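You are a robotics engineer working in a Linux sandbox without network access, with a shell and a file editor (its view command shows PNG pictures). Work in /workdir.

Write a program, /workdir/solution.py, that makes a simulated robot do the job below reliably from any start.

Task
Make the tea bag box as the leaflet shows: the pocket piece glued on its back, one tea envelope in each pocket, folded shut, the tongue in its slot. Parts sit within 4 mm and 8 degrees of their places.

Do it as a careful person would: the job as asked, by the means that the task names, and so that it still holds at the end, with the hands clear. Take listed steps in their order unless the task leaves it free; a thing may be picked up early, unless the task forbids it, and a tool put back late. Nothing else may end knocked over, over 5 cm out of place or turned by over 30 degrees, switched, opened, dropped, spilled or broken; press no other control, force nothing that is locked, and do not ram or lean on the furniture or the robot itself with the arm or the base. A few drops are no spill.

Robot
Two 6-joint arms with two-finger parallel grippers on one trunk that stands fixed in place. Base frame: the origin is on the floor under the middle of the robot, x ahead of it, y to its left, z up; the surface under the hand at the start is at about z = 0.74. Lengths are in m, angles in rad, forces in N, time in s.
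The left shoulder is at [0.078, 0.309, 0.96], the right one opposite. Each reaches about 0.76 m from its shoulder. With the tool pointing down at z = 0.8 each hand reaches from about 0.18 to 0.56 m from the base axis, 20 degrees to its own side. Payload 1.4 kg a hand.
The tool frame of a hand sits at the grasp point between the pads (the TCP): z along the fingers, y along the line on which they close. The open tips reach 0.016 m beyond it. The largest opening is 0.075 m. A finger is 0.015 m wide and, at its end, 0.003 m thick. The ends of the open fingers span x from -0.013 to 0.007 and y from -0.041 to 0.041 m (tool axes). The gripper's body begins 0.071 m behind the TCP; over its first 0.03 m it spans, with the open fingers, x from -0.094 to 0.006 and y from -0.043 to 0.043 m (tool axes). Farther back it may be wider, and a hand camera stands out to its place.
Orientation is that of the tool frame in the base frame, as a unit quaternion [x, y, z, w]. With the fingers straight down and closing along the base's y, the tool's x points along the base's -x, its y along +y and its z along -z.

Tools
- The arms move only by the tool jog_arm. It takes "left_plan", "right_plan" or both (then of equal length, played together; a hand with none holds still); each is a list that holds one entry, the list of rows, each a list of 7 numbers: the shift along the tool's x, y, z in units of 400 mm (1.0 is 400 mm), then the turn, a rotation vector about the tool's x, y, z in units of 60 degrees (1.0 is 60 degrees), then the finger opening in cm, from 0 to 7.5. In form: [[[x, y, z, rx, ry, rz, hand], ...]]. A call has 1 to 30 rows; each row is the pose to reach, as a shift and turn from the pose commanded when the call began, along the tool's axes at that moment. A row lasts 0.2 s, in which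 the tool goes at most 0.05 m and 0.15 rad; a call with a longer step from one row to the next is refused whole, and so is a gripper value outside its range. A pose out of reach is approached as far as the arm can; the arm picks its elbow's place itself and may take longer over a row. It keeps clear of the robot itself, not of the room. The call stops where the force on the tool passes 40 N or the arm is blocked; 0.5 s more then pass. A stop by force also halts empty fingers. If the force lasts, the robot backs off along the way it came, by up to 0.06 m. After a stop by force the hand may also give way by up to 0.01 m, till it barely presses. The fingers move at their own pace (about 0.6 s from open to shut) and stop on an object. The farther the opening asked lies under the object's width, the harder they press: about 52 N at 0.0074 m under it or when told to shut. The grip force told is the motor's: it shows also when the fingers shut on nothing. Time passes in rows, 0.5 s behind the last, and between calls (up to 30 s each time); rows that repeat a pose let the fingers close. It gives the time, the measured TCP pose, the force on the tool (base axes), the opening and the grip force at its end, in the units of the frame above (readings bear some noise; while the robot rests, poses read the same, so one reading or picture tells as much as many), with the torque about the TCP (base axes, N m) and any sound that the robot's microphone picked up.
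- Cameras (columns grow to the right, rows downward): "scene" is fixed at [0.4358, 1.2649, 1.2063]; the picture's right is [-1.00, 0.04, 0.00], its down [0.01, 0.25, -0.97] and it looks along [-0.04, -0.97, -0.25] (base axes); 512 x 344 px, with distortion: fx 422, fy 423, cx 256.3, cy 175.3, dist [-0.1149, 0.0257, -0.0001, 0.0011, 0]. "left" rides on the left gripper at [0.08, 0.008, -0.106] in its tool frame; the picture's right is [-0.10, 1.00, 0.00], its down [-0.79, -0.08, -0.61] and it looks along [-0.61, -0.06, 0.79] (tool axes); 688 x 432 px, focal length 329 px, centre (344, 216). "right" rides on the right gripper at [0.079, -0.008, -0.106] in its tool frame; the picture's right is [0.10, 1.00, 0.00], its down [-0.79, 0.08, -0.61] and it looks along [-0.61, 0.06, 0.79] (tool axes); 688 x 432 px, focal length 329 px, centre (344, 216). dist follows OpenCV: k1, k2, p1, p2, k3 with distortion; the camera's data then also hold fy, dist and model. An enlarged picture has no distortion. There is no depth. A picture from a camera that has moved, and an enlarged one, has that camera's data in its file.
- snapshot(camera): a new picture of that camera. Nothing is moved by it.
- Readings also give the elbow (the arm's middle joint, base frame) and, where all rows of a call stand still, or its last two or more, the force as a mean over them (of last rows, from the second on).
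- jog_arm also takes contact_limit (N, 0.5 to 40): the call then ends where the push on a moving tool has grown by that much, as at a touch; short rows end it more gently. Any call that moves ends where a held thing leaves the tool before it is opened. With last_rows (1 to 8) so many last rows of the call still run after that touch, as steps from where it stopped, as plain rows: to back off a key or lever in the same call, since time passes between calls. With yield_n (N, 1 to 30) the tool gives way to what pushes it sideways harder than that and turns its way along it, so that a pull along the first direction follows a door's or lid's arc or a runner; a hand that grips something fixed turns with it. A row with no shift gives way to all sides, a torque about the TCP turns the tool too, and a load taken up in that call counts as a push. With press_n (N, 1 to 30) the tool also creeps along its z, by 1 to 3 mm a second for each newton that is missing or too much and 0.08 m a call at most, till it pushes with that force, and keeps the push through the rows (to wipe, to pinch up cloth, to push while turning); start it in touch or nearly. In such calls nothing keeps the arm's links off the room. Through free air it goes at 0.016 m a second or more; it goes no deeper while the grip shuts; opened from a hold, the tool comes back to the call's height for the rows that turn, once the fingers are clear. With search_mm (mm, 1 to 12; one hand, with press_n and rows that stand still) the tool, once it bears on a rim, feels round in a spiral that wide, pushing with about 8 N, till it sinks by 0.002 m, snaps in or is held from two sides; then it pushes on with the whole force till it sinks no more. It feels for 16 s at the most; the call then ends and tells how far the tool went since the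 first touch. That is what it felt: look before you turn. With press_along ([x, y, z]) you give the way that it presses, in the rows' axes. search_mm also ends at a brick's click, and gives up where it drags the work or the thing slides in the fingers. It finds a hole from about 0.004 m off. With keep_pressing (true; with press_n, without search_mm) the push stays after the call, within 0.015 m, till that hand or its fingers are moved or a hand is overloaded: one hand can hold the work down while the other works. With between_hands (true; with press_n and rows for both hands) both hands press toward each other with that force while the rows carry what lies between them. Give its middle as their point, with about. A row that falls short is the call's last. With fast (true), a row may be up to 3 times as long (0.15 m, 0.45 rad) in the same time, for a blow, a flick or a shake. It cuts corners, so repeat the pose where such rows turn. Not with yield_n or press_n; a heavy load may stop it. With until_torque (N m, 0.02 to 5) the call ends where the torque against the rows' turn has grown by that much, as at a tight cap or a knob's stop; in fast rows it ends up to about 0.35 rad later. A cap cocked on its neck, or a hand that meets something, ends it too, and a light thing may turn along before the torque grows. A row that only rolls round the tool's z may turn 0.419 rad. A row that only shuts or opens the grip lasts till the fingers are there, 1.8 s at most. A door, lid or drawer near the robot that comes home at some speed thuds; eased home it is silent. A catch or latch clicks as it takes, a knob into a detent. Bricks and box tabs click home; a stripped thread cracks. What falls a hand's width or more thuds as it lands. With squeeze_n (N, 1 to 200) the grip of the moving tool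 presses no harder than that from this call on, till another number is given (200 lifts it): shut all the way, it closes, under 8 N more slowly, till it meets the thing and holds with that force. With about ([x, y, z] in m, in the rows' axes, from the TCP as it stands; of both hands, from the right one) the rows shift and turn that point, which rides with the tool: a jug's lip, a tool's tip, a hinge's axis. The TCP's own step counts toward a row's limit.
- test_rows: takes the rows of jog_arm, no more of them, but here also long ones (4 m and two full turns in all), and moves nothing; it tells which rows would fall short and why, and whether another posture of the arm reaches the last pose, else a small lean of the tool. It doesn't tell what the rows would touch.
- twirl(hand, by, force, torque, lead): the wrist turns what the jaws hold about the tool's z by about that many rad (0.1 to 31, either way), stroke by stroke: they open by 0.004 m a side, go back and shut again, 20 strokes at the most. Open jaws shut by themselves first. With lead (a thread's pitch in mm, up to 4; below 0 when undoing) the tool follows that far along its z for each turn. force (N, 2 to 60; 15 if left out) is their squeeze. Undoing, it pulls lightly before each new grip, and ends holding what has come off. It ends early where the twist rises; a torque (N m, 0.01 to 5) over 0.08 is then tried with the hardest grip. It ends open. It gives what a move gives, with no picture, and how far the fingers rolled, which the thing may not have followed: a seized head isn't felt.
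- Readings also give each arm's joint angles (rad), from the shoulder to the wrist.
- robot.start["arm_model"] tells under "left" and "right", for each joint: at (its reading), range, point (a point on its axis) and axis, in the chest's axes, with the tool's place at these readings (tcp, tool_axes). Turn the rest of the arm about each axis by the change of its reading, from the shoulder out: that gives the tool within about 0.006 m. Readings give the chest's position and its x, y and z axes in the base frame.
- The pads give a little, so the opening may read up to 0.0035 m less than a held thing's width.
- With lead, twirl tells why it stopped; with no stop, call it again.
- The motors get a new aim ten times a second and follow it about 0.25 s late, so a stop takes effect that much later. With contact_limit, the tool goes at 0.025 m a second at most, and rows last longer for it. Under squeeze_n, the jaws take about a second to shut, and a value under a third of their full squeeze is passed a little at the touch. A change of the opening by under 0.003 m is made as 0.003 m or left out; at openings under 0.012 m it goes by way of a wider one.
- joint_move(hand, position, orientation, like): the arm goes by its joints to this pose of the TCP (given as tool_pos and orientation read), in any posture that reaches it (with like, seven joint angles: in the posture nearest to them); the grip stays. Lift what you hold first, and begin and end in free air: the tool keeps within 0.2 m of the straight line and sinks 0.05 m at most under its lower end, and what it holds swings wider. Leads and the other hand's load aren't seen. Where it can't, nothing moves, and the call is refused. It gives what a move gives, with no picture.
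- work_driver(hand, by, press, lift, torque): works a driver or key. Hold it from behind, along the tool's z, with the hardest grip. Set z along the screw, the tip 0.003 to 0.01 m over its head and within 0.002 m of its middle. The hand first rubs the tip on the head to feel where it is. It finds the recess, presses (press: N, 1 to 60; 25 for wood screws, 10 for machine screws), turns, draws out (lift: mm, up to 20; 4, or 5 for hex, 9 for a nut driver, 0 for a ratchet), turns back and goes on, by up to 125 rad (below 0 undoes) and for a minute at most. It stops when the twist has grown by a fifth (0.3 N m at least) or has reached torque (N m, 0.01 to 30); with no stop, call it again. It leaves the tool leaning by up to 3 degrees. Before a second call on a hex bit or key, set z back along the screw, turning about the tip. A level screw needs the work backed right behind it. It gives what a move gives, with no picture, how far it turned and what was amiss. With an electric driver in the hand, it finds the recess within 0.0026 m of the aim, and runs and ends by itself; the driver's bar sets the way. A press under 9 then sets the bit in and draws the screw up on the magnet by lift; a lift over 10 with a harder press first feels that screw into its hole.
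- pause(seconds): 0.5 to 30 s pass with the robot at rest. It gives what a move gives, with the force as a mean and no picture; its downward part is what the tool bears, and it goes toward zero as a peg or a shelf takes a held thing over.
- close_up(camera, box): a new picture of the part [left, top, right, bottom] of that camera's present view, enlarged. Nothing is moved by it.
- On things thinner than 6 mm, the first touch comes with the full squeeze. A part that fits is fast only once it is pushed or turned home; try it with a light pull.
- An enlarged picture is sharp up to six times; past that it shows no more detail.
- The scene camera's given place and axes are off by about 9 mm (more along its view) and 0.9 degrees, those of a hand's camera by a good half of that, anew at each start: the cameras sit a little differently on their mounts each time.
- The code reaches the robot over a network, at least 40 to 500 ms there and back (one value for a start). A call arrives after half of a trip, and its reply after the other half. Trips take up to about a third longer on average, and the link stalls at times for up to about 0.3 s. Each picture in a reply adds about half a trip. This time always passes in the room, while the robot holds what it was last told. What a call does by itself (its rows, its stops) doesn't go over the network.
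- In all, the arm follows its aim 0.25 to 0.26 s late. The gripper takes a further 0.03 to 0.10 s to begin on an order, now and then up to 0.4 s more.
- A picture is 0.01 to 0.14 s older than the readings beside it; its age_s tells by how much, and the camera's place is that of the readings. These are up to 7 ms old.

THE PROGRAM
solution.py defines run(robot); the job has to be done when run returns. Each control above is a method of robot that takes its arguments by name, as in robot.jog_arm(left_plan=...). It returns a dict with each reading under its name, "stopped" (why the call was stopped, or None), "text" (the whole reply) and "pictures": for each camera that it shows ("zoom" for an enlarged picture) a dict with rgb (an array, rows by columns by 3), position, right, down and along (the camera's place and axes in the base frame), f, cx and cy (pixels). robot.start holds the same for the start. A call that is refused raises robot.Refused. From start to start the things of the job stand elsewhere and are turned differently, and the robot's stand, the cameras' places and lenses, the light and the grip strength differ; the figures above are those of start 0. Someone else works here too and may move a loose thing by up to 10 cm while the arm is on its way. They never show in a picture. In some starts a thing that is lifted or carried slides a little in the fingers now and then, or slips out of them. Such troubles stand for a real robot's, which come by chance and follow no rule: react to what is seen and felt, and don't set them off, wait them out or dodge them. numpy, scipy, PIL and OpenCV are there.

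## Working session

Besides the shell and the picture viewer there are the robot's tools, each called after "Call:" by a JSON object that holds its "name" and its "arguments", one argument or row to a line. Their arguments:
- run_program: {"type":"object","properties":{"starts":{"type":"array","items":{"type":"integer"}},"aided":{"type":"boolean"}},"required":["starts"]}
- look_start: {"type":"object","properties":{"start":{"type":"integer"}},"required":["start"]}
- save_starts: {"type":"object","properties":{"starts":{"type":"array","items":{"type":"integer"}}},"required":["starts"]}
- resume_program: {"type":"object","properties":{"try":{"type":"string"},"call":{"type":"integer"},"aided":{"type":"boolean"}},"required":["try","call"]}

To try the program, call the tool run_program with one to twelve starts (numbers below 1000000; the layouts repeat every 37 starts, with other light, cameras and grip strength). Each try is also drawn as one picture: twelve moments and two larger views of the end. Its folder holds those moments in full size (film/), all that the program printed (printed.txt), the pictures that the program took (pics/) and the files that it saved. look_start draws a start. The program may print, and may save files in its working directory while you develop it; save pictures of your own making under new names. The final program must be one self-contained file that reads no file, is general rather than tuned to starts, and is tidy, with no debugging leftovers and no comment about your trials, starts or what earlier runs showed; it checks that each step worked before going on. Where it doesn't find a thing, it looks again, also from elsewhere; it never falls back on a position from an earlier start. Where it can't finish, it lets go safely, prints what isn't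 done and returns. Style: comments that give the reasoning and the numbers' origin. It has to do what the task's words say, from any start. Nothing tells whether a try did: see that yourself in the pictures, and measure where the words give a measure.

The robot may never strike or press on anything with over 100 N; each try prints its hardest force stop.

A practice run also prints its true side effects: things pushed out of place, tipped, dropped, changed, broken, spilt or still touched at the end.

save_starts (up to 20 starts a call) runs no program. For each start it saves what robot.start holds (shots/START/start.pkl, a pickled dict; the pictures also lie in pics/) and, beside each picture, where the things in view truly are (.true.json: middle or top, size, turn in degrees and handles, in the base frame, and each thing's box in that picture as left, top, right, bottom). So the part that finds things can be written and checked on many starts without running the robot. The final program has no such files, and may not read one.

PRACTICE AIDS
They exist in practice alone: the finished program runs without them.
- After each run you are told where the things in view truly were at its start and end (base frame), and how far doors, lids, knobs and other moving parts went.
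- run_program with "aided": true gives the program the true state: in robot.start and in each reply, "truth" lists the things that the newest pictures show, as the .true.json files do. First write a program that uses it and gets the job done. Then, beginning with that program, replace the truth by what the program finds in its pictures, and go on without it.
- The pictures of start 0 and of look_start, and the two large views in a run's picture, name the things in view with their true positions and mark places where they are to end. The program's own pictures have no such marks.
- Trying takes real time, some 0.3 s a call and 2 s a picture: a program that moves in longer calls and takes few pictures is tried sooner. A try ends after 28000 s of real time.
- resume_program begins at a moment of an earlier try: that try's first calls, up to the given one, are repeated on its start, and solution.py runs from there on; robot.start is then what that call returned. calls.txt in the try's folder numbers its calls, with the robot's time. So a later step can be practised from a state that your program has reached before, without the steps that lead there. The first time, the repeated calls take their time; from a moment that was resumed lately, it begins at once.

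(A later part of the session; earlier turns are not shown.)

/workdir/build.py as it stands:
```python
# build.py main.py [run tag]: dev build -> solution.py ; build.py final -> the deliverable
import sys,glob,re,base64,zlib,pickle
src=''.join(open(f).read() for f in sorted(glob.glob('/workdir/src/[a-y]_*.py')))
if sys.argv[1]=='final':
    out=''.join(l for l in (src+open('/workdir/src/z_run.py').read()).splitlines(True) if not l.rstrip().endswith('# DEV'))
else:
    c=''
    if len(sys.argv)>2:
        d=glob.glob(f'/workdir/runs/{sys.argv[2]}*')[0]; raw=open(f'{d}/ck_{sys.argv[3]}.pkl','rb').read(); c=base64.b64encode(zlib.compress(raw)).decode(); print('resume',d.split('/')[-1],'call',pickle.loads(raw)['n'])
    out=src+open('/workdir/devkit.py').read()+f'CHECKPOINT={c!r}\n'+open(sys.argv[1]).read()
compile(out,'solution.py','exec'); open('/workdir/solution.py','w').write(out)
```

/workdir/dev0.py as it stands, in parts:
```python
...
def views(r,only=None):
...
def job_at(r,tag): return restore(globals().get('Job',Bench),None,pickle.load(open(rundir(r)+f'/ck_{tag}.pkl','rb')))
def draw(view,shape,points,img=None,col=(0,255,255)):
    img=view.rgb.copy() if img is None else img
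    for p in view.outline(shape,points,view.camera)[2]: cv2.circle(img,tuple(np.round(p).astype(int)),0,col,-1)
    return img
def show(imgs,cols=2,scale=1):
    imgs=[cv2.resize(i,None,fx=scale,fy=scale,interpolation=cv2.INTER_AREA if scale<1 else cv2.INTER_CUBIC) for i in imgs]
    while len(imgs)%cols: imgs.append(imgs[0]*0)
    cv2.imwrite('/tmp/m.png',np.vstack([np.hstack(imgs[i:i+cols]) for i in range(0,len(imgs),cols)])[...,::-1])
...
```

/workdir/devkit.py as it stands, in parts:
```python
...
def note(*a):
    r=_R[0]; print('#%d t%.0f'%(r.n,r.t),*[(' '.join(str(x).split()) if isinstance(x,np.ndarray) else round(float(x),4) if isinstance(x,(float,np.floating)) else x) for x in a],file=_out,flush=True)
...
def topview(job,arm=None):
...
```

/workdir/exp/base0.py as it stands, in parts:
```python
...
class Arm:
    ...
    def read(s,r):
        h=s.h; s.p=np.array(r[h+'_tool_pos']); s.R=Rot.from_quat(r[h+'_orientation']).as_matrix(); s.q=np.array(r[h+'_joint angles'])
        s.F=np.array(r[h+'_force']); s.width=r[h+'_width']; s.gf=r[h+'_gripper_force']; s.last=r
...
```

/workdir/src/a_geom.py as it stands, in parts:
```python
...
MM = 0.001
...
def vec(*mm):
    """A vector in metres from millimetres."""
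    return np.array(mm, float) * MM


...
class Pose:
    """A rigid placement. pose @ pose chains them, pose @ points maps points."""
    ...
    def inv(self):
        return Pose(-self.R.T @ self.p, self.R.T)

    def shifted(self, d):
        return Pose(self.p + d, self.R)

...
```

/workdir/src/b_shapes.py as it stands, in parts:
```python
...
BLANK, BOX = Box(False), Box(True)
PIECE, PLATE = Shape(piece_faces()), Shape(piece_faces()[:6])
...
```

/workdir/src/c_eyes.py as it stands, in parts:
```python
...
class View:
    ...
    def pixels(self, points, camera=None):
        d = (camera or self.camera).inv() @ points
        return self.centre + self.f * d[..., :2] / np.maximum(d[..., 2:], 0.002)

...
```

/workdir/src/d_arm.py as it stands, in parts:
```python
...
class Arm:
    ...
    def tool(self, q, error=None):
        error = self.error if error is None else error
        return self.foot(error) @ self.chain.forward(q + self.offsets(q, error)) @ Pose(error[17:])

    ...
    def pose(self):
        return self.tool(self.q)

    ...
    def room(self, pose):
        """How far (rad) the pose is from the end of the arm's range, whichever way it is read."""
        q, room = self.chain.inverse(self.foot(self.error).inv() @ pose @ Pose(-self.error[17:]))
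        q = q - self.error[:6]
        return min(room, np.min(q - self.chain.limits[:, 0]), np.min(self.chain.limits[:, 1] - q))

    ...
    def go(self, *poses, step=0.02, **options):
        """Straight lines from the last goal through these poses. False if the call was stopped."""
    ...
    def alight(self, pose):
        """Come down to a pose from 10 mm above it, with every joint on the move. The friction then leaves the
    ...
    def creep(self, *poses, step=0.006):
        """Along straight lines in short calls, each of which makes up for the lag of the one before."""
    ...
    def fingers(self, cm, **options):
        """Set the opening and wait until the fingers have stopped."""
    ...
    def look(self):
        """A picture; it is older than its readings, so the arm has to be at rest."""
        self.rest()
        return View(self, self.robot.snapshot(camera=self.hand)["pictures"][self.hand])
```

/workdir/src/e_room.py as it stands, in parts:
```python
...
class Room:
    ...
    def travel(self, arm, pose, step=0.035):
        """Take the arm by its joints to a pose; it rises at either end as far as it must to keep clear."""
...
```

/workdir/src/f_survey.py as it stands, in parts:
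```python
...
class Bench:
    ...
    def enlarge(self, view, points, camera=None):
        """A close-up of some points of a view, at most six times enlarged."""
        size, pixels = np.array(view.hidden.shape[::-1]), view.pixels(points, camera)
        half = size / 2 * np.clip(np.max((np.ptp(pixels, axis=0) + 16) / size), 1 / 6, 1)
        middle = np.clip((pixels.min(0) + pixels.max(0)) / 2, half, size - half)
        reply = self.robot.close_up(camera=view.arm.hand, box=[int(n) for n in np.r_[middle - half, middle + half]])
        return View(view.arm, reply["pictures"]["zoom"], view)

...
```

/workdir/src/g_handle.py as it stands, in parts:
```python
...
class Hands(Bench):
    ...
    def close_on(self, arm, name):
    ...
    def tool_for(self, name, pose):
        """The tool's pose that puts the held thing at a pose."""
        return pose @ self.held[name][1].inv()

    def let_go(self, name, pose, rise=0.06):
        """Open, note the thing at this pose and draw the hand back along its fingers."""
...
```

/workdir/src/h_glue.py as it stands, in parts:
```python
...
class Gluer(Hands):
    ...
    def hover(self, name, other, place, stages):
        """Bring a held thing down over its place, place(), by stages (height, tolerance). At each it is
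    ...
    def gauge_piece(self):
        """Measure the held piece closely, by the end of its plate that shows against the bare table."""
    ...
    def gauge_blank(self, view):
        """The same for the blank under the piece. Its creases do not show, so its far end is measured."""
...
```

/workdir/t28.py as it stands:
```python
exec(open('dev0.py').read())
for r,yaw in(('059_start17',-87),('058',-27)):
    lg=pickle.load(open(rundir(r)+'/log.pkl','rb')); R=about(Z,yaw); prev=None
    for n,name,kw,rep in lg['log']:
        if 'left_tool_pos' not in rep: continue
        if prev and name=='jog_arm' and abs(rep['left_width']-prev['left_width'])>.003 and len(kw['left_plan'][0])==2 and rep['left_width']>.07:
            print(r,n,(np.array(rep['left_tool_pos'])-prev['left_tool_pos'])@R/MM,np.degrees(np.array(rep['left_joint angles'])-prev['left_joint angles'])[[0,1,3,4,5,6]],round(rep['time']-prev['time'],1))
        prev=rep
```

Call:
{"name": "resume_program", "arguments": {
  "try": "059_start7",
  "call": 121
}}

```text
start 7: the program ran to its end; ended at 485 s after 210 calls; force stops 0; side effects: none; picture: runs/060_start7/film.png
truly, at the start (base frame, m): tea bag box middle [0.365, -0.049, 0.741], turned -110.0 degrees; pleated pocket piece middle [0.269, 0.248, 0.792], turned -85.0 degrees; tea envelope middle [0.422, -0.286, 0.782], turned -89.0 degrees; tea envelope middle [0.332, -0.288, 0.782], turned -89.0 degrees; tea bag box front middle [0.244, -0.004, 0.741], turned to 0.0 degrees (shut 90.0, open 0.0); tea bag box bottom middle [0.304, -0.026, 0.741], turned to 0.0 degrees (shut 90.0, open 0.0); sachet board middle [0.332, -0.288, 0.753], turned -89.0 degrees; tea bag box top middle [0.427, -0.071, 0.741], turned to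 0.0 degrees (shut 90.0, open 0.0); craft glue middle [0.411, 0.26, 0.814], turned -85.0 degrees; tea bag box flap middle [0.459, -0.083, 0.741], turned to 0.0 degrees (shut 90.0, open 0.0); glue board middle [0.327, 0.253, 0.765], turned -85.0 degrees; tea bag box tongue middle [0.477, -0.09, 0.741], turned to 0.0 degrees (shut 90.0, open 0.0); leaflet middle [0.701, -0.085, 0.873], turned -96.0 degrees
truly, at the end (base frame, m): tea bag box middle [0.365, -0.049, 0.741], turned -110.0 degrees; pleated pocket piece middle [0.368, -0.049, 0.759], turned -110.0 degrees; tea envelope middle [0.422, -0.286, 0.782], turned -89.0 degrees; tea envelope middle [0.242, -0.29, 0.782], turned -89.0 degrees; tea envelope middle [0.332, -0.288, 0.782], turned -89.0 degrees; tea bag box flap middle [0.459, -0.084, 0.741], turned to 0.2 degrees (shut 90.0, open 0.0); tea bag box top middle [0.427, -0.072, 0.741], turned to 0.0 degrees (shut 90.0, open 0.0); tea bag box tongue middle [0.478, -0.09, 0.741], turned to 0.0 degrees (shut 90.0, open 0.0); tea bag box bottom middle [0.304, -0.026, 0.741], turned to 0.1 degrees (shut 90.0, open 0.0); tea bag box front middle [0.244, -0.004, 0.741], turned to -0.0 degrees (shut 90.0, open 0.0); leaflet middle [0.701, -0.085, 0.873], turned -96.0 degrees; sachet board middle [0.332, -0.288, 0.753], turned -89.0 degrees; craft glue middle [0.411, 0.26, 0.814], turned -85.0 degrees; glue board middle [0.327, 0.253, 0.765], turned -85.0 degrees
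truly, parts that move: tea bag box front turns from 90 (shut) to 0 (open) degrees: 0 at the start, 0 to 0 on the way, -0 at the end; tea bag box bottom turns from 90 (shut) to 0 (open) degrees: 0 at the start, 0 to 0.1 on the way, 0.1 at the end; tea bag box top turns from 90 (shut) to 0 (open) degrees: 0 at the start, 0 to 0.5 on the way, 0 at the end; tea bag box flap turns from 90 (shut) to 0 (open) degrees: 0 at the start, 0 to 0.2 on the way, 0.2 at the end; tea bag box tongue turns from 90 (shut) to 0 (open) degrees: 0 at the start, 0 to 0 on the way, 0 at the end
```

```bash
cd /workdir && ./o | grep "runs\|DROP\|Trouble\|Error\|OFFSET\|GRIP\|end\|gauge\|held\|lay\|shut"
```

```text
/workdir/runs/060_start7
#144 t238   shut on piece 0.0676 8.5 [ 0.2 0.5 -0.7]
#145 t240   lay ([343.9 112.7 740. ] mm, [ 0.   0.  49.5] deg) 40
#148 t248   held piece 0.9675 ([-32.2  -0.3  40.3] mm, [141.3   0.1 111.3] deg) [ 0.23 -0.32 0.89] [-0.19 1.54 0.17]
#172 t281   shut on piece 0.0674 8.9 [-0.7 0.3 3. ]
#173 t282 GRIP ([11.  0. 23.] mm, [-179.     0.    18.8] deg)
#176 t284   held piece 0.7116 ([-9.1 -0.3 26.3] mm, [-178.9    0.    19.2] deg) [-2.53 -0.26 2.33] [ 0.11 0.45 -0.08]
#177 t284   gauge [0.68 0.8 ] [-0.47 -0.04 0.71] [-0.34 -0.55 0.02]
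#199 t312 DROP ([ 0.3 -0.8  7.5] mm, [-0.1  0.   0.2] deg) False
#205 t319 PIECE OFFSET 0.81 cam [ -84.88 -125.49 139.62] u 1.275 yaw -1.0027 [8.13 3.2 ]
#213 t332   shut on piece 0.0674 8.7 [0.7 0.4 1.8]
#217 t338   held piece 0.7232 ([-4.4 -0.3 25. ] mm, [-178.5   -0.1   19.7] deg) [ 1.3 -0.33 1.06] [-0.01 0.49 0.05]
#218 t338   gauge [0.65 0.75] [-0.55 -0.03 0.31] [-0.23 -1.15 0.13]
#240 t366 DROP ([-0.6  0.3  7.2] mm, [-0.1 -0.1  0.1] deg) False
#246 t373 PIECE OFFSET 0.81 cam [ -79.93 -124.96 144.41] u -1.1 yaw -2.0054 [0.19 0.26]
#254 t386   shut on piece 0.0674 11.1 [-1.7 1.9 0.2]
#259 t394   held piece 0.7639 ([-6.5 -0.4 25.1] mm, [-178.7    0.1   18.9] deg) [-1.5 -0.42 1.25] [ 0.18 0.01 -0.29]
#260 t394   gauge [0.72 0.77] [-0.46 0.01 0.86] [ 0. -0.5 0.13]
#281 t420 DROP ([-0.5  0.3  7.8] mm, [ 0.  -0.1  0.2] deg) False
#288 t429 PIECE OFFSET 0.8 cam [ -86.02 -124.87 141.01] u -2.4 yaw 0.0 [8.51 2.73]
#297 t442   shut on piece 0.0674 9.2 [ 0.3 -0.7 1.4]
#302 t449   held piece 0.7489 ([-4.9 -0.3 25.8] mm, [-178.9    0.4   19.6] deg) [ 0.55 -0.28 1. ] [ 0.06 0.47 -0.38]
#303 t449   gauge [0.71 0.75] [-0.49 -0.05 0.64] [-0.05 -0.75 0.13]
#324 t476 DROP ([0.3 0.3 6.5] mm, [0.1 0.2 0.3] deg) False
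#331 t484 PIECE OFFSET 0.82 cam [ -81.07 -124.9 142.79] u -2.925 yaw -0.2387 [8.16 2.79]
#331 t484 end cpu 6.8522
```

```bash
cd /workdir && cat > t32.py <<'E'
exec(open("t26.py").read().split("if __name__")[0])
V=views('060',(302,303,321,322,323,196,197,198)); job=job_at('060','h3'); print(list(V)); held=job.held['piece'][1]
o=[]
for n in (303,321,322,323):
    v=V[n]; im=draw(v,PIECE,v.arm.tool(v.q)@held@PIECE.points)
    if n>303: im=draw(v,BLANK,job.where['box']@BLANK.points,im,(0,255,0))
    o.append(im)
show(o,2,1)
E
python3 t32.py
```

```text
[196, 197, 198, 302, 303, 321, 322, 323]
```

View /tmp/m.png

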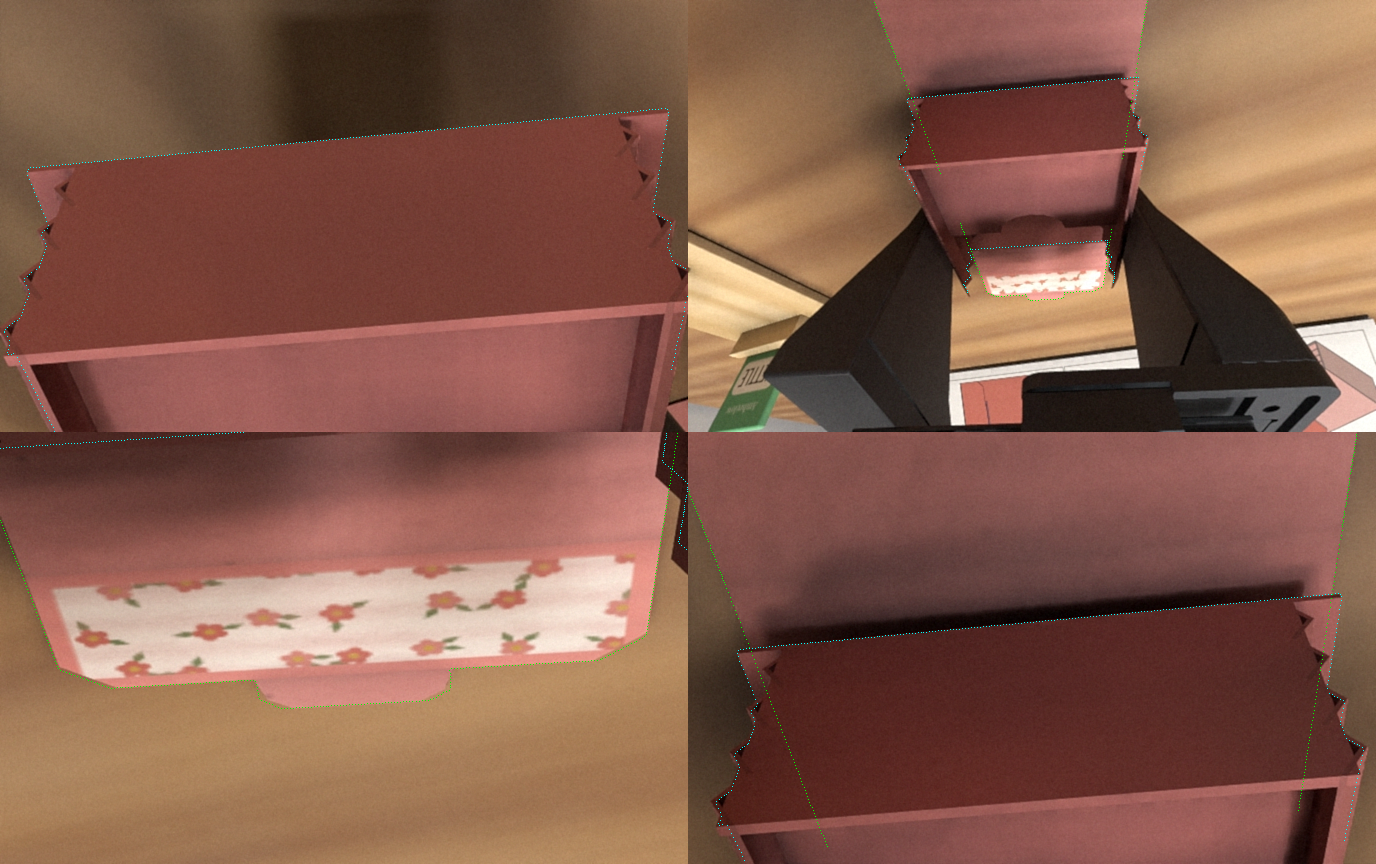

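```bash
cd /workdir && sed -i "s/for r,yaw in((.*/for r,yaw in(('060',160),):/" t28.py && python3 t28.py; python3 - <<'E'
import pickle
lg=pickle.load(open('/workdir/runs/060_start7/log.pkl','rb'))
for n,name,kw,rep in lg['log']:
    if 318<=n<=326 and 'time' in rep: print(n,name,rep['time'],rep['left_tool_pos'],rep['left_width'],rep['left_force'],len(kw.get('left_plan',[[]])[0]))
E
```

```text
060 150 [ 0.99  1.96 -2.9 ] [ 0.    0.    0.11 -0.57 -1.03 -0.34] 1.2
060 199 [0.19 0.07 0.  ] [ 0.    0.    0.    0.    0.11 -0.23] 1.9
060 240 [0. 0. 0.] [0. 0. 0. 0. 0. 0.] 1.9
060 281 [-0.38  0.18 -0.3 ] [ 0.    0.    0.   -0.23  0.   -0.29] 2.0
060 324 [ 0.13 -0.06  0.  ] [ 0.    0.    0.    0.    0.11 -0.34] 2.2
318 jog_arm 471.9 [0.3589, -0.0518, 0.7741] 0.0674 [-0.3, 1.1, 1.8] 8
319 pause 473.1 [0.3589, -0.0518, 0.7741] 0.0674 [-1.3, 1.4, 0.0] 0
320 pause 474.2 [0.3589, -0.0518, 0.774] 0.0674 [-1.3, 0.6, 0.1] 0
324 jog_arm 476.4 [0.3588, -0.0517, 0.774] 0.0745 [-1.0, -0.2, 0.7] 2
325 jog_arm 477.4 [0.3588, -0.0516, 0.774] 0.0745 [0.5, -0.2, 0.8] 2
326 jog_arm 478.9 [0.3523, -0.0484, 0.8113] 0.0745 [1.9, -2.2, -0.4] 4
```

```bash
cd /workdir && cat >> devkit.py <<'E'
def strip(job,down=0):
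    arm=job.left; view=job.look(arm); job.gauge_blank(view); b=job.where['box']; P=arm.pose@job.held['piece'][1]; o=[]
    h=35.6+(0 if down else (b.inv()@P@vec(44.5,0,0))[2]/MM)
    z=job.enlarge(view,b@np.array([vec(44.5,-39,h),vec(44.5,39,h),vec(44.5,0,h-36)]))
    for vs in (range(-30,-20),range(20,30)):
        us=np.arange(38,51,.05); px=z.pixels(b@(np.array([[(u,y,h) for u in us] for y in vs]).reshape(-1,3)*MM))
        g=gaussian_filter1d(map_coordinates(z.rgb[...,0].astype(float),[px[:,1],px[:,0]],order=1).reshape(len(vs),-1).mean(0),2,order=1); o+=[us[np.argmin(g)]-44.5]
    return np.array(o)
E
cat > m3.py <<'E'
def main(job):
    self=job; arm=job.left; h=6.5; aside=None
    for i,hn in enumerate((7,7,4,4,2.5,2.5,0)):
        a=strip(job); P=self.where['box'].inv()@arm.pose@self.held['piece'][1]
        arm.fingers(7.5); b=strip(job,1)
        note('DROP grip u',self.held['piece'][1].inv().p[0]/MM,P,a,'shift',b-a)
        if not hn: break
        arm.creep(arm.goal.shifted(Z*-h*MM)); self.where['piece']=self.where['box']; self.close_on(arm,'piece'); arm.go(arm.goal.shifted(Z*.02)); h=hn
        self.room.travel(arm,Pose(vec(330,130,860),arm.goal.R)); self.gauge_piece(); self.hover("piece","box",lambda:self.where["box"],((.02,.004),))
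        for k in range(3):
            arm.alight(self.tool_for("piece", self.where["box"].shifted(Z*h*MM)))
            if k==0: self.gauge_blank(self.look(arm))
    self.let_go('piece',None,.04); topview(job)
E
python3 build.py m3.py 060_start7 h3
```

```text
resume 060_start7 call 323
```

Call:
{"name": "resume_program", "arguments": {
  "try": "060_start7",
  "call": 323
}}

```text
start 7: the program ran to its end; ended at 692 s after 215 calls; force stops 0; side effects: none; picture: runs/061_start7/film.png
truly, at the start (base frame, m): tea bag box middle [0.365, -0.049, 0.741], turned -110.0 degrees; pleated pocket piece middle [0.269, 0.248, 0.792], turned -85.0 degrees; tea envelope middle [0.422, -0.286, 0.782], turned -89.0 degrees; tea envelope middle [0.332, -0.288, 0.782], turned -89.0 degrees; tea bag box front middle [0.244, -0.004, 0.741], turned to 0.0 degrees (shut 90.0, open 0.0); tea bag box bottom middle [0.304, -0.026, 0.741], turned to 0.0 degrees (shut 90.0, open 0.0); sachet board middle [0.332, -0.288, 0.753], turned -89.0 degrees; tea bag box top middle [0.427, -0.071, 0.741], turned to 0.0 degrees (shut 90.0, open 0.0); craft glue middle [0.411, 0.26, 0.814], turned -85.0 degrees; tea bag box flap middle [0.459, -0.083, 0.741], turned to 0.0 degrees (shut 90.0, open 0.0); glue board middle [0.327, 0.253, 0.765], turned -85.0 degrees; tea bag box tongue middle [0.477, -0.09, 0.741], turned to 0.0 degrees (shut 90.0, open 0.0); leaflet middle [0.701, -0.085, 0.873], turned -96.0 degrees
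truly, at the end (base frame, m): tea bag box middle [0.363, -0.049, 0.741], turned -110.0 degrees; pleated pocket piece middle [0.365, -0.047, 0.759], turned -110.0 degrees; tea envelope middle [0.422, -0.286, 0.782], turned -89.0 degrees; tea envelope middle [0.242, -0.29, 0.782], turned -89.0 degrees; tea envelope middle [0.332, -0.288, 0.782], turned -89.0 degrees; tea bag box top middle [0.425, -0.072, 0.741], turned to 0.2 degrees (shut 90.0, open 0.0); tea bag box flap middle [0.458, -0.084, 0.741], turned to 0.2 degrees (shut 90.0, open 0.0); tea bag box tongue middle [0.476, -0.091, 0.741], turned to 0.0 degrees (shut 90.0, open 0.0); tea bag box bottom middle [0.302, -0.026, 0.741], turned to 0.2 degrees (shut 90.0, open 0.0); tea bag box front middle [0.243, -0.004, 0.741], turned to -0.1 degrees (shut 90.0, open 0.0); sachet board middle [0.332, -0.288, 0.753], turned -89.0 degrees; leaflet middle [0.701, -0.085, 0.873], turned -96.0 degrees; craft glue middle [0.411, 0.26, 0.814], turned -85.0 degrees; glue board middle [0.327, 0.253, 0.765], turned -85.0 degrees
truly, parts that move: tea bag box front turns from 90 (shut) to 0 (open) degrees: 0 at the start, -0.1 to 0 on the way, -0.1 at the end; tea bag box bottom turns from 90 (shut) to 0 (open) degrees: 0 at the start, 0 to 0.2 on the way, 0.2 at the end; tea bag box top turns from 90 (shut) to 0 (open) degrees: 0 at the start, 0 to 0.5 on the way, 0.2 at the end; tea bag box flap turns from 90 (shut) to 0 (open) degrees: 0 at the start, 0 to 0.2 on the way, 0.2 at the end; tea bag box tongue turns from 90 (shut) to 0 (open) degrees: 0 at the start, 0 to 0 on the way, 0 at the end
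```

```bash
cd /workdir && ./o | grep "DROP\|Trouble\|Error\|OFFSET\|end" | cut -d' ' -f3-
```

```text
DROP grip u 10.6266 ([-4.4  0.2  5.7] mm, [-0.1 -0.5  0.3] deg) [-4.8 -4.95] shift [2.05 2.15]
DROP grip u 9.2965 ([ 4.7 -0.3  7.3] mm, [-0.3  0.6  0.2] deg) [4.15 4.2 ] shift [-0.65 -1.1 ]
DROP grip u 8.348 ([0.4 0.  8.3] mm, [-0.1  0.2  0.1] deg) [0.1 0.2] shift [1.65 1.35]
DROP grip u 3.7382 ([-1.3 -1.4  5. ] mm, [-0.1 -0.1  0.1] deg) [-3.4 -2.95] shift [1.2 0.95]
DROP grip u 5.4638 ([ 1.9 -1.4  0.3] mm, [-0.3 -0.3 -0.1] deg) [1.65 1.9 ] shift [0.75 0.45]
DROP grip u 1.0762 ([0.1 0.1 1.4] mm, [-0.4 -0.3  0.4] deg) [ 0.1 -0. ] shift [1.2 1. ]
DROP grip u -1.1579 ([-1.1 -0.9  3.2] mm, [-0.5  0.1  0.1] deg) [-0.5 -0.25] shift [-0.15 -0.85]
PIECE OFFSET 0.74 cam [ -79.33 -125.98 142.78] u -0.75 yaw 0.2865 [9.8 3.75]
end cpu 7.4254
```

```bash
cd /workdir; ls; wc -l src/*.py; cat build.py; cat m1.py; cat m2.py
```

```text
build.py
dev0.py
devkit.py
dry.py
exp
kin.py
m1.py
m1b.py
m2.py
m3.py
mont.py
o
pics
runs
shots
solution.py
src
start0
t1.py
t10.py
t11.py
t12.py
t13.py
t14.py
t15.py
t16.py
t17.py
t2.py
t20.py
t21.py
t22.py
t23.py
t24.py
t25.py
t26.py
t27.py
t28.py
t29.py
t3.py
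t30.py
t31.py
t32.py
t4.py
t5.py
t6.py
t7.py
t8.py
t9.py
vis0.py
   137 src/a_geom.py
   122 src/b_shapes.py
   280 src/c_eyes.py
   207 src/d_arm.py
    98 src/e_room.py
   301 src/f_survey.py
   174 src/g_handle.py
   206 src/h_glue.py
    78 src/i_box.py
    97 src/j_fill.py
   233 src/k_fold.py
  1933 total
# build.py main.py [run tag]: dev build -> solution.py ; build.py final -> the deliverable
import sys,glob,re,base64,zlib,pickle
src=''.join(open(f).read() for f in sorted(glob.glob('/workdir/src/[a-y]_*.py')))
if sys.argv[1]=='final':
    out=''.join(l for l in (src+open('/workdir/src/z_run.py').read()).splitlines(True) if not l.rstrip().endswith('# DEV'))
else:
    c=''
    if len(sys.argv)>2:
        d=glob.glob(f'/workdir/runs/{sys.argv[2]}*')[0]; raw=open(f'{d}/ck_{sys.argv[3]}.pkl','rb').read(); c=base64.b64encode(zlib.compress(raw)).decode(); print('resume',d.split('/')[-1],'call',pickle.loads(raw)['n'])
    out=src+open('/workdir/devkit.py').read()+f'CHECKPOINT={c!r}\n'+open(sys.argv[1]).read()
compile(out,'solution.py','exec'); open('/workdir/solution.py','w').write(out)
def main(job):
    job.survey(); note(tr('box','piece','glue','envelope')); ck(job,'cal')
    job.park(job.right)
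    job.lay_piece(); note(tr('piece')); ck(job,'laid')
    job.take_bottle(); note(tr('glue')); job.glue(); job.return_bottle(); note(tr('glue')); ck(job,'glue')
    job.place_piece(); note(tr('piece','box')); ck(job,'piece')
def main(job):
    self=job; box=self.where['box']; holder,arm=self.folding_hands(box)
    arm.go(leaning(box, vec(-140, 0, 40), -45), step=0.015)
    self.measure_creases(self.look(arm), 2)
    box, (top, flap) = self.where["box"], self.angles[TOP:TONGUE]
    start = pushing(box, self.angles, FLAP, 21.5, -45)
    start = start.shifted(Z * max(0, TABLE + 0.003 - (start @ TIP)[2]))
    arm.creep(start.shifted(box.R @ vec(-15, 0, 0)), step=0.012)
    arm.settle()
    arm.creep(start)
    self.sweep(arm, FLAP, (top + 5, flap + 1, 21.5, -45), (30, 5, 21.5, -45), (55, 5, 21.5, -45), (55, 5, -8, -45))
    ck(job,'t55')
    for a in range(58,101,3):
        ang=self.angles.copy(); ang[TOP:TONGUE]=a,5
        arm.creep(pushing(box,ang,FLAP,-8,-45)); self.robot.snapshot(camera=arm.hand); note(a,tr(*HING,'piece'),arm.force@box.R)
        if np.linalg.norm(arm.force)>14: break
    self.robot.pause(seconds=3)
    for a in (85,75,65,55):
        ang[TOP]=a
        arm.creep(pushing(box,ang,FLAP,-8,-45)); self.robot.snapshot(camera=arm.hand); note(a,tr(*HING,'piece'),arm.force@box.R)
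```

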